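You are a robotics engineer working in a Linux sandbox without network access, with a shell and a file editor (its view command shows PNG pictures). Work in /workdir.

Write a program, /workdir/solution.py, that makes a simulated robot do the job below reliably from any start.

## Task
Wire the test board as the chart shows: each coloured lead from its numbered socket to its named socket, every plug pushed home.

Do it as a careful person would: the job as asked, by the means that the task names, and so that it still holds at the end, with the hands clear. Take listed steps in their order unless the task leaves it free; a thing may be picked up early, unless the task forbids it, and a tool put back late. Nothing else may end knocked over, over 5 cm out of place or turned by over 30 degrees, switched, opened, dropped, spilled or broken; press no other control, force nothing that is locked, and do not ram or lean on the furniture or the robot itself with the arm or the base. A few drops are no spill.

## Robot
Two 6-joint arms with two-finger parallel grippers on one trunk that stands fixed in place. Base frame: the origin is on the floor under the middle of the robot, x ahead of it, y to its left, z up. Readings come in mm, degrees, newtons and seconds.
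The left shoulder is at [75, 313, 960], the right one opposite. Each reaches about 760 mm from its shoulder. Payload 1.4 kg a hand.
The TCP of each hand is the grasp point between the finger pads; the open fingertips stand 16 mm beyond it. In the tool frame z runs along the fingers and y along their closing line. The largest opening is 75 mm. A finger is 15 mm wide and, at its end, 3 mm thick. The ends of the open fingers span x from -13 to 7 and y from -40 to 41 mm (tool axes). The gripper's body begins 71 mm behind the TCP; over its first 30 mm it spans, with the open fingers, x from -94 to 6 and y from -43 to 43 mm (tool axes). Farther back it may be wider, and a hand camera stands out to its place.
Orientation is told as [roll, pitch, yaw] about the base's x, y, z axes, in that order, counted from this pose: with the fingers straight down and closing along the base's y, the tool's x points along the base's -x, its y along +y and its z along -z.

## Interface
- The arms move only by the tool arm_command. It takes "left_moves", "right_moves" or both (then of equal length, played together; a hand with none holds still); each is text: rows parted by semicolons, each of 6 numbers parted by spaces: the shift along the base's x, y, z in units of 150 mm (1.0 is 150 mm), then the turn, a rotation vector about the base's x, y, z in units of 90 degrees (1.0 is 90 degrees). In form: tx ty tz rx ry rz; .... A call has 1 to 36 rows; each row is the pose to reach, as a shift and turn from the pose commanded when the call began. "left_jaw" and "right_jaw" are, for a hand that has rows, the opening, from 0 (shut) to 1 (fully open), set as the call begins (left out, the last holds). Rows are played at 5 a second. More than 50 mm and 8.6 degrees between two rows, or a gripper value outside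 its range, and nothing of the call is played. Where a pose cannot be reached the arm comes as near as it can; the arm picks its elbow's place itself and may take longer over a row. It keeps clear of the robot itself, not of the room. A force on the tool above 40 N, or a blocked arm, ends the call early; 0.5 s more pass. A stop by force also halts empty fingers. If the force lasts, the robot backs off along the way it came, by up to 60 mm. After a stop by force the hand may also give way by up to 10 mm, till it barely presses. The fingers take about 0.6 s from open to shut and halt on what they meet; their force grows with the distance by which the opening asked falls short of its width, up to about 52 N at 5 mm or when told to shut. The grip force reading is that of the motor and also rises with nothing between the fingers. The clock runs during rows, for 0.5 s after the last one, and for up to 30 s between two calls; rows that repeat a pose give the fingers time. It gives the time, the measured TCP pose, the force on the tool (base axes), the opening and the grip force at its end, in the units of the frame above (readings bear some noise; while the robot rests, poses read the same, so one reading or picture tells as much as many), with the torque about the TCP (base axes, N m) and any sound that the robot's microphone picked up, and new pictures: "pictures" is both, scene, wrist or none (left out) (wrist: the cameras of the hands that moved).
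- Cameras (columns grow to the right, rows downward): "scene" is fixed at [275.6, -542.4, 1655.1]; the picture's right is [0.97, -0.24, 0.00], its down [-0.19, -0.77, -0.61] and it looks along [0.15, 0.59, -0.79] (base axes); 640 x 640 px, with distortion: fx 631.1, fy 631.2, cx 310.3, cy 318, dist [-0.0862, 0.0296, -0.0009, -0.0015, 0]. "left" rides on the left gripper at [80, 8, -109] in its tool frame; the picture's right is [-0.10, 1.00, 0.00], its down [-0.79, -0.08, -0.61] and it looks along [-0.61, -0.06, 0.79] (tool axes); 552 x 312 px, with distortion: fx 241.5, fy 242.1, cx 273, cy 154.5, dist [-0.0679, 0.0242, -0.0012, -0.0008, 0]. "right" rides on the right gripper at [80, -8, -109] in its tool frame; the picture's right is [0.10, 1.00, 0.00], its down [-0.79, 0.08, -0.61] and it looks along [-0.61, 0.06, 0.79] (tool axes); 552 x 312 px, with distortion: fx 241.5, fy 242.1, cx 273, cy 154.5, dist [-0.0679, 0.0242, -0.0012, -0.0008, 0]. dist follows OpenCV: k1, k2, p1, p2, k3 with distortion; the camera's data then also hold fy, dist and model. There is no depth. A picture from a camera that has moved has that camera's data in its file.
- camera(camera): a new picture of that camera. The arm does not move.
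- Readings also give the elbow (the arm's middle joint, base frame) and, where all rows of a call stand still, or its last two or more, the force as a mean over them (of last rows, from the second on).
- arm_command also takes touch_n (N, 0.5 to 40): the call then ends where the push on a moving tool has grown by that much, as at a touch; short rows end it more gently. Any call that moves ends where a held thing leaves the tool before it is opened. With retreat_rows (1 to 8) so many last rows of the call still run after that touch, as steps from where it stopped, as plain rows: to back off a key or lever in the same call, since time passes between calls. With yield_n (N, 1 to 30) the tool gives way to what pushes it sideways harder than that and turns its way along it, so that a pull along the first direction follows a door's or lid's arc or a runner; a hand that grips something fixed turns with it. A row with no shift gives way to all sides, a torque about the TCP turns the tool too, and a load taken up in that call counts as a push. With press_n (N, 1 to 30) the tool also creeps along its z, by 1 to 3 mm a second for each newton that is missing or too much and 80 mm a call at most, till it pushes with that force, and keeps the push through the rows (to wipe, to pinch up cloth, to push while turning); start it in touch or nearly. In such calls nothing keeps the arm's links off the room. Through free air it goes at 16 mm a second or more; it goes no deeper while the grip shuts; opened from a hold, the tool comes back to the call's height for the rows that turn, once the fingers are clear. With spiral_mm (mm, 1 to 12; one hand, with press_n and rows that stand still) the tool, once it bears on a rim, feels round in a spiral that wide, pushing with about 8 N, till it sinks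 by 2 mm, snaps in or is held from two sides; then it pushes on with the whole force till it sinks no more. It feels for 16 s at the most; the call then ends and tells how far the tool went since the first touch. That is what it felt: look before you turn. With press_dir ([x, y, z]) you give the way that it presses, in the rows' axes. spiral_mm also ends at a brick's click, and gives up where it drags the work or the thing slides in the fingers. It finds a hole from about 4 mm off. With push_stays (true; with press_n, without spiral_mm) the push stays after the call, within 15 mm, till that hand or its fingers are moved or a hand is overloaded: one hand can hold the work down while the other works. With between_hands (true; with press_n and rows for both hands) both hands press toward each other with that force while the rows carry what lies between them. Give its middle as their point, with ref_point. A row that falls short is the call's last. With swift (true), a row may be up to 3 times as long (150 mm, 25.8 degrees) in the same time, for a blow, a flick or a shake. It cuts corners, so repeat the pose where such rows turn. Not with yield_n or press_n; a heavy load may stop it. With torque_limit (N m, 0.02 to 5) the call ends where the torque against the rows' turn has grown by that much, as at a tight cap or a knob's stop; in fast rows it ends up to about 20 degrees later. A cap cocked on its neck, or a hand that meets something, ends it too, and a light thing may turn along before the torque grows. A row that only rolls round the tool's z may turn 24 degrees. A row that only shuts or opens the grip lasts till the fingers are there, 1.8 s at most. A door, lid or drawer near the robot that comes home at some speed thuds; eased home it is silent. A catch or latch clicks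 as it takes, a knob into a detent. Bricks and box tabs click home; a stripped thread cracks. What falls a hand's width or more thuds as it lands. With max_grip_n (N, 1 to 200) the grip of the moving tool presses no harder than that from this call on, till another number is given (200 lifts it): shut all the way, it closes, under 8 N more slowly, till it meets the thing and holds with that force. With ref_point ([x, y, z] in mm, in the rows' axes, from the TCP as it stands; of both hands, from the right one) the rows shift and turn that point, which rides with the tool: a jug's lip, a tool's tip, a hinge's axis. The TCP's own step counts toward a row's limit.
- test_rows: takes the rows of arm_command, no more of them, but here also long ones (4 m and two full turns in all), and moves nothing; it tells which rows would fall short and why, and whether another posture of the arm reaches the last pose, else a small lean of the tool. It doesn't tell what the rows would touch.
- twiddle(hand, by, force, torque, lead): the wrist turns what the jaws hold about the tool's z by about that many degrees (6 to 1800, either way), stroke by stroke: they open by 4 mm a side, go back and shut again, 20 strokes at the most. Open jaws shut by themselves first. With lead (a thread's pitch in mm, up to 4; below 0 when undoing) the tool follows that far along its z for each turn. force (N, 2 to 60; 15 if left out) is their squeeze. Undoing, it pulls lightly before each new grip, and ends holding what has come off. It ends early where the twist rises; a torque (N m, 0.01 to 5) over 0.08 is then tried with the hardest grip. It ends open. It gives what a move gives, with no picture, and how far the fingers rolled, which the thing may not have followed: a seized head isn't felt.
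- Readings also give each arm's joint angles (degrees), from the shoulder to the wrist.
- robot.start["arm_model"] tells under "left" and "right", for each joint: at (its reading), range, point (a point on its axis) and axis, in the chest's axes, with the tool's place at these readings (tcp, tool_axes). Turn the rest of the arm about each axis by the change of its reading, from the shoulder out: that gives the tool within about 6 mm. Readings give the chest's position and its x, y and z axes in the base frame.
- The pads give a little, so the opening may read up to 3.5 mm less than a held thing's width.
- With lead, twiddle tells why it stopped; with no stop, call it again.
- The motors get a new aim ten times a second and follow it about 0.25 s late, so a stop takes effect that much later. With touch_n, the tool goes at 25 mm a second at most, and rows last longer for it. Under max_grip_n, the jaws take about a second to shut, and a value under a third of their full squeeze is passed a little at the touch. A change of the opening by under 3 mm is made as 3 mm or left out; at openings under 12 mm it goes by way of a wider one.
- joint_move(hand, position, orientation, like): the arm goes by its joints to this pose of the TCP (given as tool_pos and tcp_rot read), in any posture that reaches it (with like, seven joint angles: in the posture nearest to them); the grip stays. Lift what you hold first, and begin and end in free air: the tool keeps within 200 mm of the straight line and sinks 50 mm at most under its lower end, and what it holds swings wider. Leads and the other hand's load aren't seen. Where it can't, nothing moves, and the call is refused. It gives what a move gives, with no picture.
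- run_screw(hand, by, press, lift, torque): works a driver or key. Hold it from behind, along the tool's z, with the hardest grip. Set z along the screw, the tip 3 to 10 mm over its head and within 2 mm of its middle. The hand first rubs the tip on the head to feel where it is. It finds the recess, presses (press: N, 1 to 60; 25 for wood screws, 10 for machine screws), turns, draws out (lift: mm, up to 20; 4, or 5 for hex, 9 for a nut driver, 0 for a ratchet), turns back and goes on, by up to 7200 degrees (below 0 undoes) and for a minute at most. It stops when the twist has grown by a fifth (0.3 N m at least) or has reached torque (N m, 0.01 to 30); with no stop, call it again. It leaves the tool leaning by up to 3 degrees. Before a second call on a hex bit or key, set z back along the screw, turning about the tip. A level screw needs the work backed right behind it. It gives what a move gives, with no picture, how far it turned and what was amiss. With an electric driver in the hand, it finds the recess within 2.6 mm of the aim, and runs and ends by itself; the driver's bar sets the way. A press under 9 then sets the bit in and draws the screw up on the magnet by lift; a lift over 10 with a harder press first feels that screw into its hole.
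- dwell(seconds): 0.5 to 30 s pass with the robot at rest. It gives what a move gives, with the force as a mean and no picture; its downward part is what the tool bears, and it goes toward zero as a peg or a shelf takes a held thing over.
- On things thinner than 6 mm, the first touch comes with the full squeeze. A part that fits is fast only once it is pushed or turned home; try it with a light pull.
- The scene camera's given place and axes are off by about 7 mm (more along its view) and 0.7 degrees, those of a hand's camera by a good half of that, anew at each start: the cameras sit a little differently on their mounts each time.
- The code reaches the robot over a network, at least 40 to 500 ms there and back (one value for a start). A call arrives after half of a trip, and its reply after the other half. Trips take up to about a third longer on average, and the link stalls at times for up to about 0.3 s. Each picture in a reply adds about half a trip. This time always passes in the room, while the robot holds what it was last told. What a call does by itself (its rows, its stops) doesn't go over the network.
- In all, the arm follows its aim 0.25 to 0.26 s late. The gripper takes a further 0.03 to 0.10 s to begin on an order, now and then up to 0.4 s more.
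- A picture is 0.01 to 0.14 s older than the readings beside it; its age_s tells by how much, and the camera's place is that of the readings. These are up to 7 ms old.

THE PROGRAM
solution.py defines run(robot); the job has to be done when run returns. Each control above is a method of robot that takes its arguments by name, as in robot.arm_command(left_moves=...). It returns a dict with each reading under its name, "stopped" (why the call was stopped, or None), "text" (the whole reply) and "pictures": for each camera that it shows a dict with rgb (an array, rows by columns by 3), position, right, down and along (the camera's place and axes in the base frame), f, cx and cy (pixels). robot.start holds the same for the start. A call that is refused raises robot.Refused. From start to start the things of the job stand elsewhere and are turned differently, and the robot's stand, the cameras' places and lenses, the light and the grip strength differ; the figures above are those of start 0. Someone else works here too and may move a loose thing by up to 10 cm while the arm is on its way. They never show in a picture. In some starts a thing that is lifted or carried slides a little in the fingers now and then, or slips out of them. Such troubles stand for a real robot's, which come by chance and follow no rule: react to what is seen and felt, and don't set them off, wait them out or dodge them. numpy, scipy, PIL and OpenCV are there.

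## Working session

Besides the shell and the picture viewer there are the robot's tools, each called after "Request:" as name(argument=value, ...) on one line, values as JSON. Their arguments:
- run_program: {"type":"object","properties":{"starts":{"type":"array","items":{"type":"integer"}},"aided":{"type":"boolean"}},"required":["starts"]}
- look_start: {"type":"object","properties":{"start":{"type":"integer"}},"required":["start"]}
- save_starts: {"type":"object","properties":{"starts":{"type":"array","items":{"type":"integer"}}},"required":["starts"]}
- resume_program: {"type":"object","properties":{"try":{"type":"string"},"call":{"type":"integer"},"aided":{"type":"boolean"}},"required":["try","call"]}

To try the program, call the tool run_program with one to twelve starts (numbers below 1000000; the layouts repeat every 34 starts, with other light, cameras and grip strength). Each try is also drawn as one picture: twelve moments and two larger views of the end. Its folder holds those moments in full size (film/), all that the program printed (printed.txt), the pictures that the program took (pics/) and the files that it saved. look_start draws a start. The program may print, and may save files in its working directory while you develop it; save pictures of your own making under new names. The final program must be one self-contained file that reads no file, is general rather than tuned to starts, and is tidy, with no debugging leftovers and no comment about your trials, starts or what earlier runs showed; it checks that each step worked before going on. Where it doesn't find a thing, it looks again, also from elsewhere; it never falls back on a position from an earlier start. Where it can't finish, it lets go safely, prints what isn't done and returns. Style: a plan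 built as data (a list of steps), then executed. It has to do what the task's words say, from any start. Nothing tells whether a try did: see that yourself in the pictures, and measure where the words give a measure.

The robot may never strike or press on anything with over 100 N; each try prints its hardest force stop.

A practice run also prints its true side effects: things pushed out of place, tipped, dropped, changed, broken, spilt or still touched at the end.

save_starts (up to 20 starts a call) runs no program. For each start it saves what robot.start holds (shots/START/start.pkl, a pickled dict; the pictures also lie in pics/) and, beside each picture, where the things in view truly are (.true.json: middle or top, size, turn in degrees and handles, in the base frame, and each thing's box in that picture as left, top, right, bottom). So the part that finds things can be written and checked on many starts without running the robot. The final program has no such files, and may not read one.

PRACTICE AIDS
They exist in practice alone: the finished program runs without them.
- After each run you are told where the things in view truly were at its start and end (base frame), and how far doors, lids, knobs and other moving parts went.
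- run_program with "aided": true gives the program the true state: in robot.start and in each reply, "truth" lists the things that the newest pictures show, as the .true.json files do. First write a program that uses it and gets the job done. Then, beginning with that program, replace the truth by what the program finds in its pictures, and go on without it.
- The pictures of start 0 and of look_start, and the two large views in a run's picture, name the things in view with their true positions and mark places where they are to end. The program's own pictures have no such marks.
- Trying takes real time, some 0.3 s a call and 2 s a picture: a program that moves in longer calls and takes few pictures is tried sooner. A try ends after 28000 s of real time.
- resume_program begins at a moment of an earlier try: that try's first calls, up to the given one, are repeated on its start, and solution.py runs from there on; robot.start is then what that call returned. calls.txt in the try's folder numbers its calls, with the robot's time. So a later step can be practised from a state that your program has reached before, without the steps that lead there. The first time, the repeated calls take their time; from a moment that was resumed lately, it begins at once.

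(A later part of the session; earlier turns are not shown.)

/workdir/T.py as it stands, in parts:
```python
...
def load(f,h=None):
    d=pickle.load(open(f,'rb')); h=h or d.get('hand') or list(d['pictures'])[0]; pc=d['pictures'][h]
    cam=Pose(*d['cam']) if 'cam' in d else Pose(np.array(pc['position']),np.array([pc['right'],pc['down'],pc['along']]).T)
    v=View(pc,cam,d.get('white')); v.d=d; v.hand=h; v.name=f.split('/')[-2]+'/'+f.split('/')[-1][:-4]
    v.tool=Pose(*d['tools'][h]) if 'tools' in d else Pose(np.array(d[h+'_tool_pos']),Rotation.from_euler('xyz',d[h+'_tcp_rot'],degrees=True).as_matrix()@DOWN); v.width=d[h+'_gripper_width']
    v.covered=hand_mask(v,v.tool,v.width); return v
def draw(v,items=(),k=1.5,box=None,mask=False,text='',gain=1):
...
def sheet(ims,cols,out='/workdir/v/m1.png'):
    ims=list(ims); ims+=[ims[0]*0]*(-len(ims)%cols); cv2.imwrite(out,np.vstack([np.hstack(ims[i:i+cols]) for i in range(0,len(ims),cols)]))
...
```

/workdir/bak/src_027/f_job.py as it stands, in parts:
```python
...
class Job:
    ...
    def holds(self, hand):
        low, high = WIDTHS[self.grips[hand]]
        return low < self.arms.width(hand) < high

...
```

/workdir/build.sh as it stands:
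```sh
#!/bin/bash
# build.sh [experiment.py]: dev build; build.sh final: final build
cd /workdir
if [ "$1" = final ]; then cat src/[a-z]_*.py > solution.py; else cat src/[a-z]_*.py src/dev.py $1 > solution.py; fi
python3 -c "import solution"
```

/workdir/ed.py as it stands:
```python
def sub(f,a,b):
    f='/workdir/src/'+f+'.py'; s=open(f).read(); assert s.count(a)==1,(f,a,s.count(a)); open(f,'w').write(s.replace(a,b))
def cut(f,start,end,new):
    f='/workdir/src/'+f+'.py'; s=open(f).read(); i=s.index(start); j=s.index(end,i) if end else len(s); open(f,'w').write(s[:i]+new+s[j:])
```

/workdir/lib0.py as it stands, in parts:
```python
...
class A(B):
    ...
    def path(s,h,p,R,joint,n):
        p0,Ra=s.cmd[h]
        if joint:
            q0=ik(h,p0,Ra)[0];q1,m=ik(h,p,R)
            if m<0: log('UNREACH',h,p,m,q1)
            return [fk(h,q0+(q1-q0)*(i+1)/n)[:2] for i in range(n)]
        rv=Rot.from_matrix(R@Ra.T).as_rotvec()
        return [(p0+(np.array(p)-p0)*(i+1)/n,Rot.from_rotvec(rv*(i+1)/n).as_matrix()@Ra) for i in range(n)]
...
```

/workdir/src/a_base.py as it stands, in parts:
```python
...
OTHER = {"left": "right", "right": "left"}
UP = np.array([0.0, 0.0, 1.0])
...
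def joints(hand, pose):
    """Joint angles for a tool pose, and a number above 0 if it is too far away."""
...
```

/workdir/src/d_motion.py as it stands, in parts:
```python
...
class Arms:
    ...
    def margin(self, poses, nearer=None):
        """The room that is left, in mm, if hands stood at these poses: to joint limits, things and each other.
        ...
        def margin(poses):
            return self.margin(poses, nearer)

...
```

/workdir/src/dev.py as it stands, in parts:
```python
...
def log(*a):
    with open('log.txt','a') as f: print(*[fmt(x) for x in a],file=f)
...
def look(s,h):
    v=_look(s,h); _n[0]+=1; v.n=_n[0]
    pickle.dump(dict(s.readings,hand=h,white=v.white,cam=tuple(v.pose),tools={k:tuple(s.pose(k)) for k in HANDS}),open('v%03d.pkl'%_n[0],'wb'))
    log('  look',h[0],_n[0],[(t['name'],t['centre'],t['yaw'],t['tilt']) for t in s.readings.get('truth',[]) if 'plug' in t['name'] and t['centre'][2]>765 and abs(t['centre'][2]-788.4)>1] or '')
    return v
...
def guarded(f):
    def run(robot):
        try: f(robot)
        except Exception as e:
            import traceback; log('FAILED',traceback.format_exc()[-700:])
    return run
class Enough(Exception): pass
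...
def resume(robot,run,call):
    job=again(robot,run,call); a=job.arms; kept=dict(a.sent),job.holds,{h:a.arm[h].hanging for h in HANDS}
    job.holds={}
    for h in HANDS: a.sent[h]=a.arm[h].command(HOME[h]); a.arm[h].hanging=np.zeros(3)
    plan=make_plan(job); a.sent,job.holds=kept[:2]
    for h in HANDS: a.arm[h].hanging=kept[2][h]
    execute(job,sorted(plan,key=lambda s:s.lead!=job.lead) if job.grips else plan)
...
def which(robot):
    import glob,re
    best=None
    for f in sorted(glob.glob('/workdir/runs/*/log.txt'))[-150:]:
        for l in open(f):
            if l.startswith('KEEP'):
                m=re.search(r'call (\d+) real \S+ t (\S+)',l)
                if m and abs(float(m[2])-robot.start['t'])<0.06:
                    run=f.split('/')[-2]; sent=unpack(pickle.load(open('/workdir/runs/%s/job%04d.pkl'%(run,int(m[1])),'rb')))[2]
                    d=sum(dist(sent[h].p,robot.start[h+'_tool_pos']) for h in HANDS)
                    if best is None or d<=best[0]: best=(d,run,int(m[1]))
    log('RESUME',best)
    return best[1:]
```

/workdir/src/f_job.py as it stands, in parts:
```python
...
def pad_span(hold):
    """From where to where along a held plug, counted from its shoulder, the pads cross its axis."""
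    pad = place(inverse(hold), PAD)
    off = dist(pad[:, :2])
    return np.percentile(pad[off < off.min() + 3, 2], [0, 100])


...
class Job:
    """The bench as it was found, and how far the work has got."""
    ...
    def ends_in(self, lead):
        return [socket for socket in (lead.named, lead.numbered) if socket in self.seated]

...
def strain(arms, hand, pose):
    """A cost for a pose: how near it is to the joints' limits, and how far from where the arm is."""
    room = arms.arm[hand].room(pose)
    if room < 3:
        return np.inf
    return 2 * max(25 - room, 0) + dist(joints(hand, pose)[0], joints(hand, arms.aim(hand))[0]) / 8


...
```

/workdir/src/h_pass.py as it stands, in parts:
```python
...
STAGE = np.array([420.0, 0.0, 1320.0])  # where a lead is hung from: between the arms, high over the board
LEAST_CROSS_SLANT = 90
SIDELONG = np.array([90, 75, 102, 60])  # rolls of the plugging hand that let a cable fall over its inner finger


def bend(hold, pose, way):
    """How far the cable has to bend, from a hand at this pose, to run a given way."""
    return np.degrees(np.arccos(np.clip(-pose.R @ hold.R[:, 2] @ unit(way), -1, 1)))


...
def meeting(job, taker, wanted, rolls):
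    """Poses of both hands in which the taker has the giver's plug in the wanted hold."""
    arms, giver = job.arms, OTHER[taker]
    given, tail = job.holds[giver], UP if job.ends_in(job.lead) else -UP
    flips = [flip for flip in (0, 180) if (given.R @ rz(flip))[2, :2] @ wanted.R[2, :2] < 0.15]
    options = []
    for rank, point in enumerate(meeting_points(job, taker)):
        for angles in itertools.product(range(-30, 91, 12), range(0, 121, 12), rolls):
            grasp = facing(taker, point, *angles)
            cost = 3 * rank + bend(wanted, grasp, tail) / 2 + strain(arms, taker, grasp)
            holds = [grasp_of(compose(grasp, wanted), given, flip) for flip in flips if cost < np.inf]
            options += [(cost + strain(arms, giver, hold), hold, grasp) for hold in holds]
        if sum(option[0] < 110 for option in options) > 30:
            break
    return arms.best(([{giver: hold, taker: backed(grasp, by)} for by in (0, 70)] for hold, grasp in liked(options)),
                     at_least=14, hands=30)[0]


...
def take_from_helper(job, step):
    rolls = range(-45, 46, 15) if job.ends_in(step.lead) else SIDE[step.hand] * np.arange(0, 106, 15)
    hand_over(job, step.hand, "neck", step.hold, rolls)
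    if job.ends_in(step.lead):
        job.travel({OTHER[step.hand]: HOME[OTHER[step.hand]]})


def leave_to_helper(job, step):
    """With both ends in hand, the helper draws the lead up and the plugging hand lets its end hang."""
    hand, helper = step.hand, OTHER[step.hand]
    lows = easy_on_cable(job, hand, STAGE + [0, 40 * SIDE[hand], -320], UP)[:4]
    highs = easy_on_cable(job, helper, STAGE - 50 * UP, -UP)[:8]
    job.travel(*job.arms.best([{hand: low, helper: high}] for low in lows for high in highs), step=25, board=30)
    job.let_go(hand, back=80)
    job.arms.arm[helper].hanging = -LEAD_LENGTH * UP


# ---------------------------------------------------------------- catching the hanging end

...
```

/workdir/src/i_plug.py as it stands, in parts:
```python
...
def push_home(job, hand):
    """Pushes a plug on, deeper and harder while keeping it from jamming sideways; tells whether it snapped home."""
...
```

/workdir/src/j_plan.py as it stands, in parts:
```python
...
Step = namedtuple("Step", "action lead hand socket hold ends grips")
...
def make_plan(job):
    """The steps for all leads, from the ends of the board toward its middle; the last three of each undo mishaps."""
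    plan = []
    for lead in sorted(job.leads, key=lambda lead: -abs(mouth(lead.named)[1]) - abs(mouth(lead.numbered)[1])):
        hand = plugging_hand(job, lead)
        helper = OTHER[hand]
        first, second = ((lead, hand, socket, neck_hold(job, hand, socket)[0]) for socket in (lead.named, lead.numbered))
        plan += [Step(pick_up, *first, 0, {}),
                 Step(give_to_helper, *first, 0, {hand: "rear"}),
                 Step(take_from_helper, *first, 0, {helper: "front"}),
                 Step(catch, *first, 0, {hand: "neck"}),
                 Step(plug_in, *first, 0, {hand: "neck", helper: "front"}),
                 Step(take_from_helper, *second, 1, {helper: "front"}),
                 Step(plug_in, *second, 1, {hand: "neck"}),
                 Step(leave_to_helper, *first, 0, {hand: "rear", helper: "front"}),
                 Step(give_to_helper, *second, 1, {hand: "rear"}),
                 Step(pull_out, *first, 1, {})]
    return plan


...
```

View /workdir/v/m1.png

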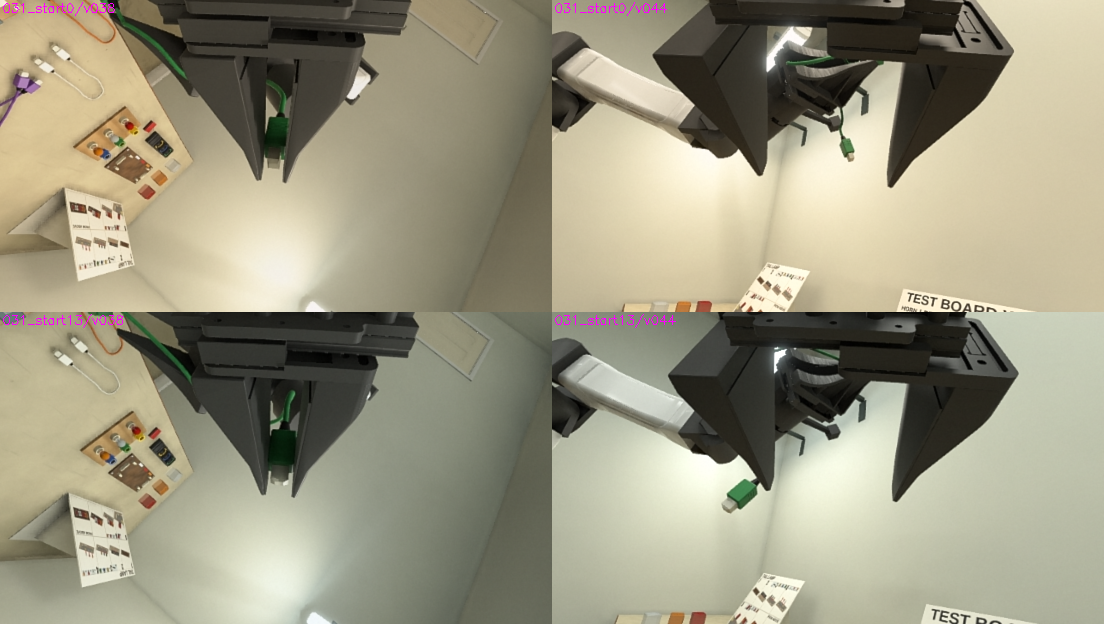

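```bash
cd /workdir; ./K 031_start30 596 22 . 175; cat > /tmp/p.py <<'EOF'
import sys,re; sys.path.insert(0,'/workdir')
from T import *
import subprocess
run,call=sys.argv[1:3]
ns=[int(x) for x in re.findall(r'look . (\d+)',subprocess.run(['./K',run,call,'999','look'],capture_output=True,text=True).stdout)]
ns=ns[-int(sys.argv[3]):] if len(sys.argv)>3 else ns
k=float(sys.argv[4]) if len(sys.argv)>4 else 0.8
sheet([draw(load('runs/%s/v%03d.pkl'%(run,n)),[],k) for n in ns],3 if k<0.9 else 2)
EOF
cp /tmp/p.py P.py; python3 P.py 031_start30 596 4 1
```

```text
look l 102
held_plug 28.22 [-10.9 0.3 8.6] slant 90.41 lean 16.9 centre [458.1 -17.7 954.1]
look r 103
plug_near 67.01 d [0 -4.8 -2.2] turn 1.29 [458.3 -22.8 952.4] wide 9 lean 17
mv r [458.4 -54.4 981.3] [-15.8 -47 110.7] err [0.6 -1.6 1] F [-0.1 -0.44 1.84] w 30.8
look r 104
plug_near 53.71 d [-1.2 1.9 -0.1] turn 2.16 [457.2 -21.2 952.2] wide 7 lean 18
mv r [457.4 -32.3 962.8] [-15.2 -48.6 109.2] err [1.4 -1.5 0.3] F [0.36 -0.5 1.62] w 31.2
mv r [456.9 -32.3 962.9] [-14.9 -49 108.8] err [1.5 -1.4 -0.3] F [1.13 0.2 1.8] w 31.2
mv r [457.8 -31.9 963.1] [-15.3 -49.1 109] err [2.5 -1 -0] F [-3.89 -1.03 0.07] w 15.6
mv l [458.5 -4.7 934.4] [36.5 -74.9 -118] err [-1.5 -0.2 -0.5] F [-1.4 1.2 0.2] w 30 stopped in row 1 right hand: the held thing left the tool; the commanded pose is now the
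mv l [448.8 62.6 948.8] [36.4 -74.6 -117.8] err [1.4 -0.2 -0.3] F [4.9 -2.1 -1.8] w 30
STEPFAIL take_from_helper yellow thehas slipped in the right hand [take_from_helper hand_over check_grips]
mv r [297.8 -32.6 815.6] [19.7 -0.4 19.7] err [4.4 0 0.6] F [0.18 -0.62 1.33] w 2.7
mv r [296.9 -33.1 815.2] [19.7 -0.2 19.4] err [3.4 -0.3 0.2] F [-0.82 -1.07 0.58] w 33.4
mv r [303.1 -52.6 869.1] [19.3 0.2 19] err [3.1 -0.4 -2.2] F [0.2 0.6 -1.3] w 33.4
put_down right
mv r [303.2 -52.6 869.2] [19.3 0.2 19] err [3.2 -0.4 -2.1] F [0.12 0.66 -1.6] w 33.4
mv l [447.1 62.7 949.2] [36.4 -74.7 -117.8] err [-0.3 -0.2 0.2] F [1.47 -0.12 0.06] w 33.8
mv l [280.6 429.5 1000.2] [0.1 -0.4 -0.7] err [0.6 -0.5 0.2] F [-2.57 -1.55 -1.65] w 33.8
mv l [279.8 430.4 1000] [-0.1 0.3 0.2] err [-0.2 0.4 -0] F [-2.72 -1.53 -1.75] w 33.8
mv r [284.2 -429.9 999.4] [-0.2 -0.2 0.2] err [4.2 0.1 -0.6] F [-3.07 1.49 -1.69] w 33.4
```

View /workdir/v/m1.png

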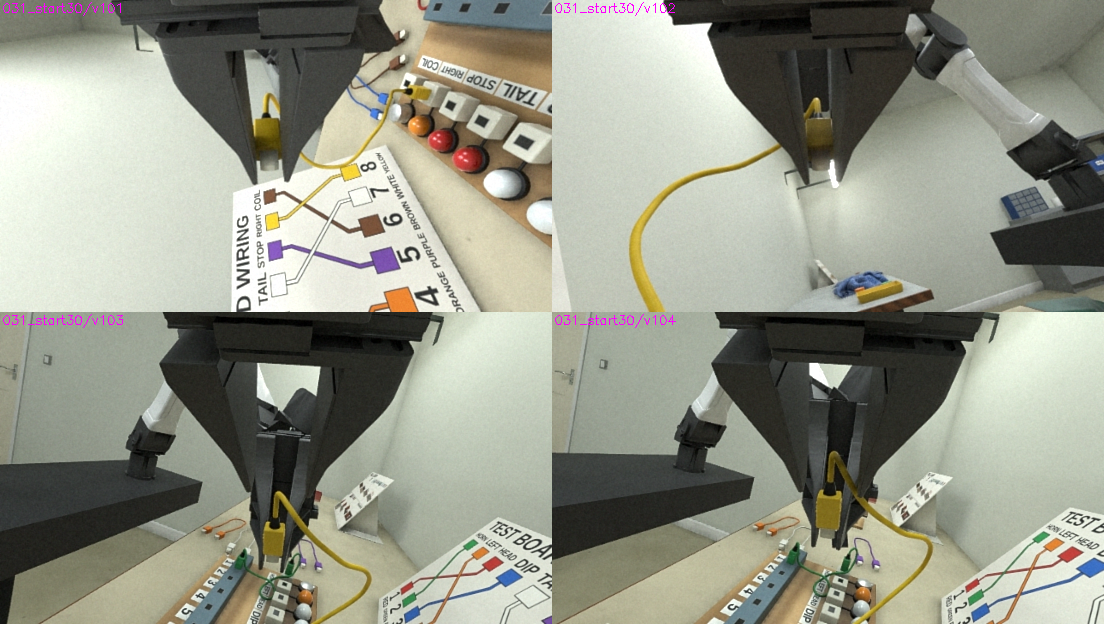

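```bash
cd /workdir; cat > exp.py <<'EOF'
_take=Job.take
def take(job,hand,part,plug):
    r=_take(job,hand,part,plug); job.arms.look(hand); job.arms.look(OTHER[hand]); log('HOLD',job.holds[hand].p,pad_span(job.holds[hand]),pad_span(job.holds[OTHER[hand]])); return r
Job.take=take
MAXFAIL=1
_pi=plug_in
def plug_in(job,step):
    job.arms.look(step.hand); _pi(job,step); raise Enough()
run=guarded(lambda r: resume(r,*which(r)))
EOF
./build.sh exp.py
```

```text
(no output)
```

Request:
resume_program(try="031_start30", call=596)

```text
start 30: the program ran to its end; ended at 1016 s after 0 calls; force stops 0; side effects: tb yellow lead a is still touched; picture: runs/037_start30/film.png
truly, at the start (base frame, mm): red lead middle [312.0, -86.0, 744.0]; red plug middle [248.0, -17.0, 747.0], turned -17.0 degrees; red plug middle [288.0, -30.0, 747.0], turned -17.0 degrees; green lead middle [450.0, 444.0, 743.0]; green plug middle [424.0, 346.0, 747.0], turned 178.0 degrees; green plug middle [466.0, 345.0, 747.0], turned 178.0 degrees; blue lead middle [536.0, -216.0, 745.0]; blue plug middle [520.0, -114.0, 747.0], turned 1.0 degrees; blue plug middle [554.0, -123.0, 747.0], turned 5.0 degrees; orange lead middle [267.0, 479.0, 743.0]; orange plug middle [232.0, 383.0, 747.0], turned 169.0 degrees; orange plug middle [273.0, 379.0, 747.0], turned 173.0 degrees; purple lead middle [508.0, 492.0, 743.0]; purple plug middle [503.0, 391.0, 747.0], turned -171.0 degrees; purple plug middle [544.0, 397.0, 747.0], turned -171.0 degrees; brown lead middle [495.0, -211.0, 743.0]
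truly, at the end (base frame, mm): red lead middle [312.0, -86.0, 744.0]; red plug middle [248.0, -17.0, 747.0], turned -17.0 degrees; red plug middle [288.0, -30.0, 747.0], turned -17.0 degrees; green lead middle [442.0, 220.0, 784.0]; green plug middle [474.0, 257.0, 788.0], turned 90.0 degrees; green plug middle [380.0, 215.0, 788.0], turned 90.0 degrees; blue lead middle [539.0, -217.0, 745.0]; blue plug middle [521.0, -115.0, 747.0], turned 3.0 degrees; blue plug middle [554.0, -123.0, 747.0], turned 5.0 degrees; orange lead middle [267.0, 479.0, 743.0]; orange plug middle [232.0, 383.0, 747.0], turned 169.0 degrees; orange plug middle [273.0, 379.0, 747.0], turned 173.0 degrees; purple lead middle [508.0, 492.0, 743.0]; purple plug middle [503.0, 391.0, 747.0], turned -171.0 degrees; purple plug middle [544.0, 397.0, 747.0], turned -171.0 degrees; brown lead middle [496.0, -211.0, 743.0]
```

```bash
cd /workdir; ./S 037_start30; ./K 037_start30 596 16 . 175; grep -c . runs/037_start30/log.txt
```

```text
FAILED Traceback (most recent call last):
12
```

```bash
cd /workdir; cat runs/037_start30/log.txt | cut -c1-200 | tail -8;  grep "call 596" runs/031_start30/log.txt; sed -n 595,598p runs/031_start30/calls.txt | cut -c1-200
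```

```text
  File "solution.py", line 2068, in <lambda>
    run=guarded(lambda r: resume(r,*which(r)))
                                    ~~~~~^^^
  File "solution.py", line 2059, in which
    return best[1:]
           ~~~~^^^^
TypeError: 'NoneType' object is not subscriptable

KEEP take_from_helper yellow right call 596 real 21:51:41 t 1016.0 {'left': 'front'}
595 1016.0 s arm_command
596 1016.1 s camera
597 1016.5 s camera
598 1018.0 s arm_command
```

```bash
cd /workdir; sed -i "s/robot.start\['t'\])<0.06:/robot.start['t'])<0.6:/" src/dev.py; ./build.sh exp.py
```

```text
(no output)
```

Request:
resume_program(try="031_start30", call=596)

```text
start 30: the program ran to its end; ended at 1039 s after 13 calls; force stops 0; side effects: tb yellow lead a is still touched; tb yellow lead is still touched; picture: runs/038_start30/film.png
truly, at the start (base frame, mm): red lead middle [312.0, -86.0, 744.0]; red plug middle [248.0, -17.0, 747.0], turned -17.0 degrees; red plug middle [288.0, -30.0, 747.0], turned -17.0 degrees; green lead middle [450.0, 444.0, 743.0]; green plug middle [424.0, 346.0, 747.0], turned 178.0 degrees; green plug middle [466.0, 345.0, 747.0], turned 178.0 degrees; blue lead middle [536.0, -216.0, 745.0]; blue plug middle [520.0, -114.0, 747.0], turned 1.0 degrees; blue plug middle [554.0, -123.0, 747.0], turned 5.0 degrees; orange lead middle [267.0, 479.0, 743.0]; orange plug middle [232.0, 383.0, 747.0], turned 169.0 degrees; orange plug middle [273.0, 379.0, 747.0], turned 173.0 degrees; purple lead middle [508.0, 492.0, 743.0]; purple plug middle [503.0, 391.0, 747.0], turned -171.0 degrees; purple plug middle [544.0, 397.0, 747.0], turned -171.0 degrees; brown lead middle [495.0, -211.0, 743.0]
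truly, at the end (base frame, mm): red lead middle [312.0, -86.0, 744.0]; red plug middle [248.0, -17.0, 747.0], turned -17.0 degrees; red plug middle [288.0, -30.0, 747.0], turned -17.0 degrees; green lead middle [442.0, 220.0, 784.0]; green plug middle [474.0, 257.0, 788.0], turned 90.0 degrees; green plug middle [380.0, 215.0, 788.0], turned 90.0 degrees; blue lead middle [539.0, -217.0, 745.0]; blue plug middle [521.0, -115.0, 747.0], turned 3.0 degrees; blue plug middle [554.0, -123.0, 747.0], turned 5.0 degrees; orange lead middle [267.0, 479.0, 743.0]; orange plug middle [232.0, 383.0, 747.0], turned 169.0 degrees; orange plug middle [273.0, 379.0, 747.0], turned 173.0 degrees; purple lead middle [508.0, 492.0, 743.0]; purple plug middle [503.0, 391.0, 747.0], turned -171.0 degrees; purple plug middle [544.0, 397.0, 747.0], turned -171.0 degrees; brown lead middle [496.0, -211.0, 743.0]
```

```bash
cd /workdir; ./S 038_start30; ./K 038_start30 596 16 . 175; python3 P.py 038_start30 596 4 1
```

```text
yellow(r): take@596FAILED e 2016, in g
plug_near 70.22 d [0.1 -4.6 -2.3] turn 1.17 [459.1 -22.8 953.2] wide 9 lean 17
mv r [458.6 -53.5 983.1] [-16.5 -46.6 111.2] err [0.3 -1 1.8] F [0.21 -0.53 1.5] w 30.8
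look r 104
plug_near 55.85 d [-1.4 2.1 -0.6] turn 1.31 [457.6 -20.8 952.6] wide 8 lean 18
mv r [456.8 -30.8 963.7] [-16.7 -47.6 110.5] err [0.4 0.1 1.4] F [0.98 -0.58 1.87] w 31.2
mv r [457.5 -31.4 963.2] [-16.7 -47.1 110.2] err [1.1 0.5 0.6] F [-3.49 -1.56 -1.6] w 31.2
mv r [456.3 -31.8 961.9] [-16.6 -47.3 109.9] err [0.7 0.5 -1.5] F [3.57 0.64 -0.28] w 31.2
mv r [458.3 -32.3 962.9] [-16.8 -47.2 110] err [2.6 0.1 -0.5] F [-3.01 -0.81 -1.42] w 16.7
look r 105
look l 106
FAILED e 2016 in g
try: return fjob,step
hand_overjob step.hand "neck" step.hold rolls
if job.taketaker part:
r=_takejob,hand,part,plug; job.arms.lookhand; job.arms.lookOTHER[hand]; logHOLD,job.holds[hand].p,pad_spanjob.holds[hand],pad_spanjob.holds[OTHER[hand]]; return r
KeyError: right
```

```bash
cd /workdir; cat > /tmp/p.py <<'EOF'
import sys; sys.path.insert(0,'/workdir')
from T import *
sheet([draw(load('runs/038_start30/v%03d.pkl'%n),[],2.6,(200,40,350,230)) for n in (104,105,106)],3)
EOF
python3 /tmp/p.py; for s in 0 4 13 30; do awk '/^KEEP/{st=$2} /^  mv/{for(i=1;i<=NF;i++) if($i=="w"){w=$(i+1)}; h=$2; if(p[h]>22&&w<22) printf "%s:%s%s ",substr(st,1,4),h,w; p[h]=w}' runs/031_start$s/log.txt; echo; done
```

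```text
pick:l15.1 give:r14.8 take:l15.1 catc:r12.9 take:l15.4 
pick:l15.3 give:r15.0 take:l15.3 catc:r12.9 take:l15.3 catc:r13.0 take:l15.2 
pick:l15.4 give:r14.9 take:l15.1 catc:r15.4 take:l15.1 
pick:l15.2 give:r14.8 take:l15.2 catc:r12.9 take:l14.8 catc:r14.8 pick:r14.8 take:l15.6 catc:r14.8 take:l14.8 pick:r15.2 give:l14.8 take:r14.8 catc:l14.8 take:r15.6 
```

View /workdir/v/m1.png

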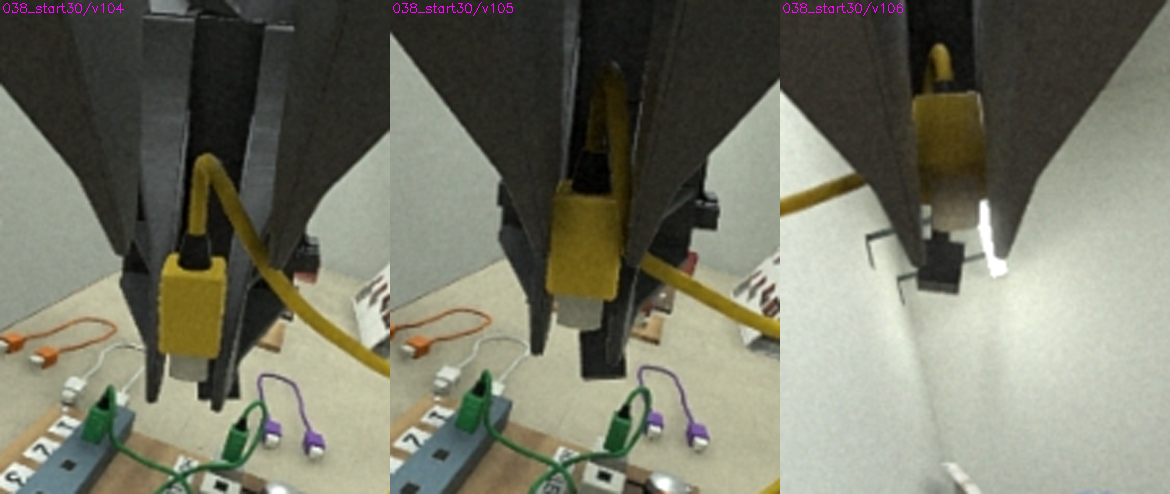

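```bash
cd /workdir; cat dry.py
```

```text
# kinematic dry run of the mid-air and plugging steps on all boards
exec(open('T.py').read())
import traceback
B=np.load('boards.npy'); J0=job_of('028_start0',88)
G=globals()
def read(s,h): return s.sent[h] if hasattr(s,'sent') else HOME[h]
Arms.read=read
V=os.environ.get('V'); NOTE=[]
def play(s,paths,opening=None,**o):
    for h,p in paths.items():
        if min(s.arm[h].room(x) for x in p)<0: raise Failed('row out of reach %s %s'%(h,joints(h,p[-1])[0]))
        s.sent[h]=s.arm[h].command(p[-1])
        if opening and h in opening: s.readings[h+'_gripper_width']=opening[h] or 15.2
        if V and not opening: print('   ',sys._getframe(2).f_code.co_name,h[0],p[-1].p,rpy(p[-1].R),'q',joints(h,p[-1])[0].round())
    s.readings['text']='snap pop'; s.t+=len(p)/5+.8
    return True
Arms.play=play; Arms.look=lambda s,h:None; Arms.settle=lambda s,h,g,*a:s.move({h:g})
Job.watch=lambda s,h,**k:None; Job.board_in=lambda s,v:s.board
def take(job,hand,part,plug):
    hold=compose(inverse(job.arms.pose(hand)),plug); job.arms.grip(hand,0); job.grips[hand]=part; job.holds[hand]=hold
    if part=='front' and SHOW: NOTE.append('%s%d'%('x' if crosswise(hold) else '=',slant_of(hold)))
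    return True
Job.take=take; SHOW=os.environ.get('SHOW')
G['plug_near']=lambda v,g,*a:Plug(g,50)
def still_plug(job,hand,middle,half):
    job.P=plug_at(middle+rng.normal(0,10,3),unit(-UP+rng.normal(0,.15,3)),rz(rng.uniform(0,180))[:,0]); return job,Plug(job.P,50)
hanging_plug=lambda v,*a:Plug(job.P,50)
plug_from=lambda v,p:job.P
def feel_for_opening(job,hand,board,hole,span):
    job.move({hand:tool_for(board,hole-3*UP,job.holds[hand])}); return True
check_socket=lambda *a:None
rng=np.random.default_rng(int(os.environ.get('SEED',1)))
def setup(k):
    a=Arms(Fake({'left_gripper_width':30,'right_gripper_width':30,'left_contact_force':[0,0,0],'right_contact_force':[0,0,0]})); a.t=0
    for h in HANDS: a.arm[h].offset=rng.normal(0,1,6)*[.5,.5,.5,3,3,3]; a.sent[h]=a.arm[h].command(HOME[h])
    job=Job(a); job.set_board(Pose(np.r_[B[k][:2]+[-6,7],755],np.eye(3))); job.set_chart(Pose(place(job.board,[235,0,-15]),ry(30))); job.leads=J0.leads
    return job
def flipped(h,a): return compose(h,Pose(np.zeros(3),rz(a)))
if __name__=='__main__':
  for k in [int(a) for a in sys.argv[1:]]:
    out=[]; t0=time.process_time(); job=setup(k); a=job.arms; plan=make_plan(job)
    for n in range(0,80,10)[:int(os.environ.get('N',8))]:
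        steps=plan[n:n+10]; h=steps[0].hand; o=OTHER[h]; job.lead=steps[0].lead; job.grips={}; job.holds={}; NOTE.clear()
        for x in HANDS: a.sent[x]=a.arm[x].command(HOME[x]); a.arm[x].hanging=np.zeros(3)
        rear=rng.random()<.5; g=h if rear else o; sl=rng.choice([-60,-65,-65,-75,-85,90,100,110]+[-50,120,136]*rear)
        job.grips[g]='rear' if rear else 'front'; job.holds[g]=flipped(hold_by(job.grips[g],sl,4.5),180*(sl>0)+90*(rng.random()<.1)); a.readings[g+'_gripper_width']=15
        a.sent[g]=a.arm[g].command(easy_on_cable(job,g,np.array([400,300*SIDE[g],1260.]),-UP)[0]); a.arm[g].hanging=-LEAD_LENGTH*UP
        name='%s%s%d/%d'%(job.lead.colour[:2],h[0].upper(),slant_of(steps[4].hold).round(),slant_of(steps[6].hold).round())
        try:
            for s in steps[2-rear:7]:
                if V: print(s.action.__name__)
                s.action(job,s)
            a.travel(HOME); out.append(name+''.join(NOTE))
        except Failed as e: out.append('\n  %s FAIL %s sl %s %s %s\n'%(name,e,sl,NOTE,[x.name for x in traceback.extract_tb(e.__traceback__)[1:]]))
    print(k,B[k][:2],' '.join(out),'%.0fs'%(time.process_time()-t0),flush=True)
```

```bash
cd /workdir; cat > /tmp/e.py <<'EOF'
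import sys; sys.path.insert(0,'/workdir')
from ed import *
cut('h_pass','def leave_to_helper(','# ---------------------------------------------------------------- catching','')
sub('j_plan','''                 Step(leave_to_helper, *first, 0, {hand: "rear", helper: "front"}),\n''','')
sub('j_plan','the last three of each','the last two of each')
sub('dev',' leave_to_helper','')
sub('h_pass','given, tail = job.holds[giver], UP if job.ends_in(job.lead) else -UP','given = job.holds[giver]')
sub('h_pass','''            cost = 3 * rank + bend(wanted, grasp, tail) / 2 + strain(arms, taker, grasp)
''','''            sag = bend(wanted, grasp, -UP)
            cost = 3 * rank + sag / 2 + strain(arms, taker, grasp) if sag < SHARPEST_BEND else np.inf
''')
sub('h_pass','LEAST_CROSS_SLANT = 90\n','LEAST_CROSS_SLANT = 90\nSHARPEST_BEND = 125  # a cable that bends further comes back between plug and finger\n')
sub('h_pass','rolls = range(-45, 46, 15) if','rolls = range(-105, 106, 15) if')
EOF
python3 /tmp/e.py
sed -i 's/def feel_for_opening(job,hand,board,hole,span)/def feel_for_opening(job,hand,board,hole)/; s/range(0,80,10)/range(0,72,9)/; s/plan\[n:n+10\]/plan[n:n+9]/' dry.py
cat > /tmp/ins.py <<'EOF'
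_meeting=meeting
def meeting(job,taker,wanted,rolls):
    r=_meeting(job,taker,wanted,rolls)
    if SHOW and job.ends_in(job.lead):
        q=joints(taker,r[taker])[0]; NOTE.append('(%d r%d z%d m%d)'%(bend(wanted,r[taker],-UP),q[5],r[taker].p[2],job.arms.margin(r,dict(hands=30))))
    return r
EOF
sed -i '/^check_socket=/r /tmp/ins.py' dry.py; (SHOW=1 python3 dry.py 0 4 & SHOW=1 python3 dry.py 13 30; wait)
```

```text
0 [484.  52.] grL35/35=95x90(119 r38 z937 m33) yeR35/35=95=90(103 r-83 z967 m37) reL35/35=90(103 r-83 z967 m37) brR35/35x90(119 r41 z967 m33) orL35/35x90(119 r41 z937 m33) whR40/35=95=76(103 r-79 z967 m36) blL35/35=95=90(103 r-83 z967 m37) puL35/35=76(103 r-83 z967 m36) 18s
13 [420.  38.] grL35/35=95x90(119 r41 z967 m33) yeR35/35=95=90(103 r-83 z967 m37) reL35/35=90(103 r-83 z967 m37) brR35/35x90(119 r41 z967 m33) orL35/35x90(119 r41 z967 m33) whR35/35=95=76(111 r-62 z967 m36) blL35/35=95=90(103 r-83 z967 m37) puL35/35=76(103 r-83 z967 m36) 21s
4 [340. 176.] grL35/20=95x97(113 r17 z937 m30) yeL35/20=94x97(113 r23 z967 m30) reL35/20x97(113 r18 z937 m30) brL35/20=94=90(105 r-68 z967 m38) orL35/20=83(109 r-54 z937 m33) whL35/20=95=96(100 r-83 z967 m38) blL35/20=95=83(105 r-68 z937 m33) puL35/20=90(105 r-68 z967 m38) 18s
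30 [378.  90.] grL35/35=95x97(111 r52 z937 m35) yeR35/35=95=90(103 r-83 z967 m37) reL35/35x97(111 r56 z967 m35) brR35/35=95x90(119 r41 z967 m33) orL35/35=83(103 r-84 z967 m37) whL35/35=95=96(103 r-83 z967 m38) blL35/35=95=83(103 r-83 z967 m37) puL35/35=90(103 r-83 z967 m37) 19s
```

```bash
cd /workdir; grep -h -E "heard|KEEP (plug|pull)" runs/031_start4/log.txt | sed -E 's/ err .* F / F /' | cut -c1-190 | tail -12; grep -ho "heard: [a-z, ]*" runs/03*/log.txt | sort | uniq -c; ./K 031_start4 399 8; : > exp.py; ./build.sh exp.py
```

```text
KEEP plug_in green left call 100 real 21:39:00 t 244.3 {'left': 'neck', 'right': 'front'}
KEEP plug_in green left call 248 real 21:42:28 t 480.1 {'left': 'neck', 'right': 'front'}
  mv l t 522.3 [400.2, 317.1, 791.1] [-0.2, -31.3, 1.6] F [1.07, 0.06, 23.51] w 15.3  ['heard: snap']
  mv r t 535.4 [449.6, 131.0, 921.2] [-62.5, -63.7, 129.0] F [-2.92, -2.2, 2.25] w 12.9  ['heard: pop']
  mv l t 535.4 [400.8, 199.0, 982.7] [-28.0, -39.4, -10.2] F [-3.5, -0.31, -2.82] w 25.4  ['heard: pop']
  mv l t 538.6 [421.1, 172.5, 963.3] [-30.8, -42.4, -9.4] F [-1.0, 0.97, 1.06] w 25.4  ['heard: thud']
KEEP plug_in green left call 291 real 21:43:33 t 553.0 {'left': 'neck'}
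KEEP pull_out green left call 399 real 21:45:25 t 710.6 {}
      7 heard: pop
     28 heard: snap
      3 heard: thud
      1 heard: thud, thud
plug_near NONE
seen_in green True 0 None
STEPFAIL pull_out green itsis no longer in its socket [pull_out grip_seated]
mv l [382.5 312.8 836.2] [-0.2 -34.9 1.1] err [-2.2 -2.3 0.5] F [1.16 -0.21 -0.36] w 34.2
mv r [280.1 -428.4 999.9] [0.1 -0.1 -0.3] err [0.1 1.6 -0.1] F [0.23 0.26 -0.18] w 33.9
mv l [367.5 313.5 885.4] [-0 -35.2 1.2] err [0 -1.2 0.1] F [0.4 0 -2.7] w 34.2
mv l [281.4 428.1 1001.8] [-0.2 -0.2 0.4] err [1.4 -1.9 1.8] F [-2.35 -1.06 -1.14] w 34.2
mv r [280.1 -428.3 999.9] [0.1 -0.1 -0.3] err [0.1 1.7 -0.1] F [0.11 0.05 0.02] w 33.9
```

Request:
run_program(starts=[0,4,13,30], aided=true)

```text
start 0: the program ran to its end; ended at 3004 s after 1494 calls; force stops 0; side effects: none; picture: runs/039_start0/film.png
truly, at the start (base frame, mm): red lead middle [463.0, -318.0, 744.0]; red plug middle [450.0, -218.0, 749.0], turned -4.0 degrees; red plug middle [492.0, -220.0, 747.0], turned -6.0 degrees; green lead middle [576.0, 424.0, 745.0]; green plug middle [532.0, 328.0, 747.0], turned 164.0 degrees; green plug middle [572.0, 329.0, 747.0], turned 162.0 degrees; blue lead middle [646.0, -258.0, 743.0]; blue plug middle [618.0, -162.0, 747.0], turned 4.0 degrees; blue plug middle [660.0, -159.0, 747.0], turned 5.0 degrees; orange lead middle [344.0, 314.0, 743.0]; orange plug middle [349.0, 213.0, 747.0], turned -165.0 degrees; orange plug middle [389.0, 224.0, 747.0], turned -165.0 degrees; purple lead middle [598.0, 425.0, 744.0]; purple plug middle [642.0, 331.0, 747.0], turned -147.0 degrees; purple plug middle [671.0, 360.0, 747.0], turned -147.0 degrees; brown lead middle [572.0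, -289.0, 743.0]
truly, at the end (base frame, mm): red lead middle [526.0, 193.0, 799.0]; red plug middle [479.0, 207.0, 788.0], turned -90.0 degrees; red plug middle [574.0, 123.0, 788.0], turned -90.0 degrees; green lead middle [528.0, 166.0, 803.0]; green plug middle [479.0, 165.0, 788.0], turned 90.0 degrees; green plug middle [574.0, 207.0, 788.0], turned 90.0 degrees; blue lead middle [459.0, 140.0, 830.0]; blue plug middle [413.0, 70.0, 755.0], turned -51.0 degrees; blue plug middle [479.0, 123.0, 788.0], turned -90.0 degrees; orange lead middle [558.0, 96.0, 796.0]; orange plug middle [479.0, 81.0, 788.0], turned 90.0 degrees; orange plug middle [574.0, 165.0, 788.0], turned 90.0 degrees; purple lead middle [447.0, 20.0, 813.0]; purple plug middle [443.0, -107.0, 762.0], turned 96.0 degrees; purple plug middle [479.0, 39.0, 788.0], turned 91.0 degrees; brown lead middle [563.0, -7.0, 829.0]

start 4: the program ran to its end; ended at 2369 s after 1256 calls; force stops 0; side effects: tb blue lead a is still touched; tb blue lead is still touched; picture: runs/039_start4/film.png
truly, at the start (base frame, mm): red lead middle [316.0, -214.0, 743.0]; red plug middle [287.0, -117.0, 747.0], turned 4.0 degrees; red plug middle [329.0, -114.0, 747.0], turned 4.0 degrees; green lead middle [388.0, 521.0, 743.0]; green plug middle [373.0, 421.0, 747.0], turned -178.0 degrees; green plug middle [415.0, 425.0, 747.0], turned -176.0 degrees; blue lead middle [486.0, -224.0, 743.0]; blue plug middle [459.0, -127.0, 747.0], turned 4.0 degrees; blue plug middle [501.0, -124.0, 747.0], turned 4.0 degrees; orange lead middle [218.0, 534.0, 743.0]; orange plug middle [204.0, 434.0, 747.0], turned -176.0 degrees; orange plug middle [246.0, 437.0, 747.0], turned -176.0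 degrees; purple lead middle [467.0, 499.0, 743.0]; purple plug middle [504.0, 404.0, 747.0], turned -146.0 degrees; purple plug middle [538.0, 428.0, 747.0], turned -147.0 degrees; brown lead middle [385.0, -177.0, 743.0]
truly, at the end (base frame, mm): red lead middle [370.0, 296.0, 791.0]; red plug middle [329.0, 307.0, 788.0], turned -90.0 degrees; red plug middle [424.0, 224.0, 789.0], turned -90.0 degrees; green lead middle [384.0, 247.0, 793.0]; green plug middle [424.0, 307.0, 788.0], turned 90.0 degrees; blue lead middle [358.0, 346.0, 910.0]; blue plug middle [290.0, 422.0, 980.0], turned -91.0 degrees; blue plug middle [343.0, 227.0, 792.0], turned 8.0 degrees; orange lead middle [338.0, 218.0, 800.0]; orange plug middle [330.0, 182.0, 789.0], turned -90.0 degrees; orange plug middle [423.0, 264.0, 788.0], turned 91.0 degrees; purple lead middle [467.0, 499.0, 743.0]; purple plug middle [504.0, 404.0, 747.0], turned -146.0 degrees; purple plug middle [538.0, 428.0, 747.0], turned -147.0 degrees; brown lead middle [378.0, 87.0, 807.0]; brown plug middle [329.0, 97.0, 788.0], turned -90.0 degrees

start 13: the program ran to its end; ended at 955 s after 616 calls; force stops 0; side effects: tb red lead a is still touched; tb red lead is still touched; tb green lead is still touched; picture: runs/039_start13/film.png
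truly, at the start (base frame, mm): red lead middle [438.0, -314.0, 743.0]; red plug middle [398.0, -221.0, 747.0], turned 11.0 degrees; red plug middle [439.0, -213.0, 747.0], turned 11.0 degrees; green lead middle [489.0, 401.0, 743.0]; green plug middle [468.0, 302.0, 747.0], turned -180.0 degrees; green plug middle [510.0, 302.0, 747.0], turned -180.0 degrees; blue lead middle [524.0, -342.0, 743.0]; blue plug middle [504.0, -244.0, 747.0], turned 0.0 degrees; blue plug middle [546.0, -244.0, 747.0], turned 0.0 degrees; orange lead middle [306.0, 326.0, 743.0]; orange plug middle [287.0, 227.0, 747.0], turned -179.0 degrees; orange plug middle [329.0, 228.0, 747.0], turned -179.0 degrees; purple lead middle [702.0, 392.0, 743.0]; purple plug middle [632.0, 320.0, 747.0], turned 148.0 degrees; purple plug middle [667.0, 297.0, 747.0], turned 148.0 degrees; brown lead middle [601.0, -258.0, 743.0]
truly, at the end (base frame, mm): red lead middle [476.0, 195.0, 827.0]; red plug middle [430.0, 206.0, 814.0], turned -90.0 degrees; red plug middle [524.0, 123.0, 788.0], turned -90.0 degrees; green lead middle [461.0, 166.0, 826.0]; green plug middle [429.0, 165.0, 788.0], turned 91.0 degrees; green plug middle [524.0, 207.0, 788.0], turned 90.0 degrees; blue lead middle [524.0, -342.0, 743.0]; blue plug middle [504.0, -244.0, 747.0], turned 0.0 degrees; blue plug middle [546.0, -244.0, 747.0], turned 0.0 degrees; orange lead middle [306.0, 326.0, 743.0]; orange plug middle [287.0, 227.0, 747.0], turned -179.0 degrees; orange plug middle [329.0, 228.0, 747.0], turned -179.0 degrees; purple lead middle [702.0, 392.0, 743.0]; purple plug middle [632.0, 320.0, 747.0], turned 148.0 degrees; purple plug middle [667.0, 297.0, 747.0], turned 148.0 degrees; brown lead middle [601.0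, -258.0, 743.0]

start 30: the program ran to its end; ended at 297 s after 166 calls; force stops 0; side effects: none; picture: runs/039_start30/film.png
truly, at the start (base frame, mm): red lead middle [312.0, -86.0, 744.0]; red plug middle [248.0, -17.0, 747.0], turned -17.0 degrees; red plug middle [288.0, -30.0, 747.0], turned -17.0 degrees; green lead middle [450.0, 444.0, 743.0]; green plug middle [424.0, 346.0, 747.0], turned 178.0 degrees; green plug middle [466.0, 345.0, 747.0], turned 178.0 degrees; blue lead middle [536.0, -216.0, 745.0]; blue plug middle [520.0, -114.0, 747.0], turned 1.0 degrees; blue plug middle [554.0, -123.0, 747.0], turned 5.0 degrees; orange lead middle [267.0, 479.0, 743.0]; orange plug middle [232.0, 383.0, 747.0], turned 169.0 degrees; orange plug middle [273.0, 379.0, 747.0], turned 173.0 degrees; purple lead middle [508.0, 492.0, 743.0]; purple plug middle [503.0, 391.0, 747.0], turned -171.0 degrees; purple plug middle [544.0, 397.0, 747.0], turned -171.0 degrees; brown lead middle [495.0, -211.0, 743.0]
truly, at the end (base frame, mm): red lead middle [312.0, -86.0, 744.0]; red plug middle [248.0, -17.0, 747.0], turned -17.0 degrees; red plug middle [288.0, -30.0, 747.0], turned -17.0 degrees; green lead middle [538.0, 189.0, 762.0]; green plug middle [599.0, 327.0, 747.0], turned -6.0 degrees; green plug middle [428.0, 198.0, 766.0], turned 42.0 degrees; blue lead middle [536.0, -216.0, 745.0]; blue plug middle [520.0, -114.0, 747.0], turned 1.0 degrees; blue plug middle [554.0, -123.0, 747.0], turned 5.0 degrees; orange lead middle [267.0, 479.0, 743.0]; orange plug middle [232.0, 383.0, 747.0], turned 169.0 degrees; orange plug middle [273.0, 379.0, 747.0], turned 173.0 degrees; purple lead middle [508.0, 492.0, 743.0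]; purple plug middle [503.0, 391.0, 747.0], turned -171.0 degrees; purple plug middle [544.0, 397.0, 747.0], turned -171.0 degrees; brown lead middle [495.0, -211.0, 743.0]
```

```bash
cd /workdir; for s in 0 4 13 30; do ./S 039_start$s; done; grep -c "push_home.*True" runs/039*/log.txt;  grep -c "push_home.*False" runs/039*/log.txt; grep -E "heard: (pop|thud)" runs/039*/log.txt | cut -c1-60
```

```text
green(l): pick@44 give@63 take@77 catc@90 plug@106 take@146 plug@162
yellow(r): pick@191 give@208 take@220 catc@234 plug@249 take@329 plug@342
red(l): pick@377 take@393 catc@406 plug@421 take@452 plug@468
brown(r): pick@497 give@515 take@528 catc@541 plug@557 take@631 plug@644
orange(l): pick@702 give@720 take@733 catc@745 plug@761 take@843 plug@857
white(l): pick@899 give@916 take@930 catc@944 plug@976 take@1014 plug@1029
blue(l): pick@1104 take@1138 catc@1152 plug@1167 take@1197 plug@1211
purple(l): pick@1252 give@1270 take@1284!hand_over<the plug was n> take@1311!hand_over<the plug was n> pick@1329 take@1374 catc@1388 plug@1403 take@1440 plug@1455
call(1): end@23:17:18END [('red', 2), ('green', 2), ('blue', 2), ('orange', 2), ('purple', 2), ('brown', 2), ('white', 2), ('yellow', 2)] t 2992.2 23:17:20

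green(l): pick@44 give@60 take@72 catc@85 plug@101 take@130 plug@144
yellow(l): pick@168 take@184 catc@198 plug@216 take@246 plug@261
red(l): pick@289 take@307 catc@321 plug@337 take@364 plug@379
brown(l): pick@412 take@430 catc@444 plug@460 take@497 plug@510
orange(l): pick@536 give@553 take@565 catc@580 plug@594 take@639 plug@651!plug_in<its plug did n> give@796 take@810 plug@831
white(l): pick@863 give@879 take@893 catc@909 plug@955 take@986 plug@1008!plug_in<its plug did n> give@1140 take@1154 plug@1167
blue(l): pick@1195 take@1211 catc@1225 plug@1241!check_grips<the plug has s> catc@1251

green(l): pick@44 give@63 take@76 catc@88 plug@108 take@139 plug@155
yellow(r): pick@192 give@208 take@220 catc@234 plug@249 take@296 plug@310
red(l): pick@348 take@364 catc@377 plug@392 take@511 plug@526FAILED .p) * UP)] + way})

green(l): pick@44 give@61 take@74 catc@86 plug@102 take@140!hand_over<the plug was n> take@147!watch<the plug is no> pull@154!grip_seated<its plug is no> pick@164
runs/039_start0/log.txt:16
runs/039_start13/log.txt:5
runs/039_start30/log.txt:1
runs/039_start4/log.txt:12
runs/039_start0/log.txt:1
runs/039_start13/log.txt:0
runs/039_start30/log.txt:0
runs/039_start4/log.txt:3
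runs/039_start30/log.txt:  mv l t 266.6 [368.7, 249.5, 960.6
runs/039_start4/log.txt:  mv l t 2352.0 [410.3, 196.1, 820.8
```

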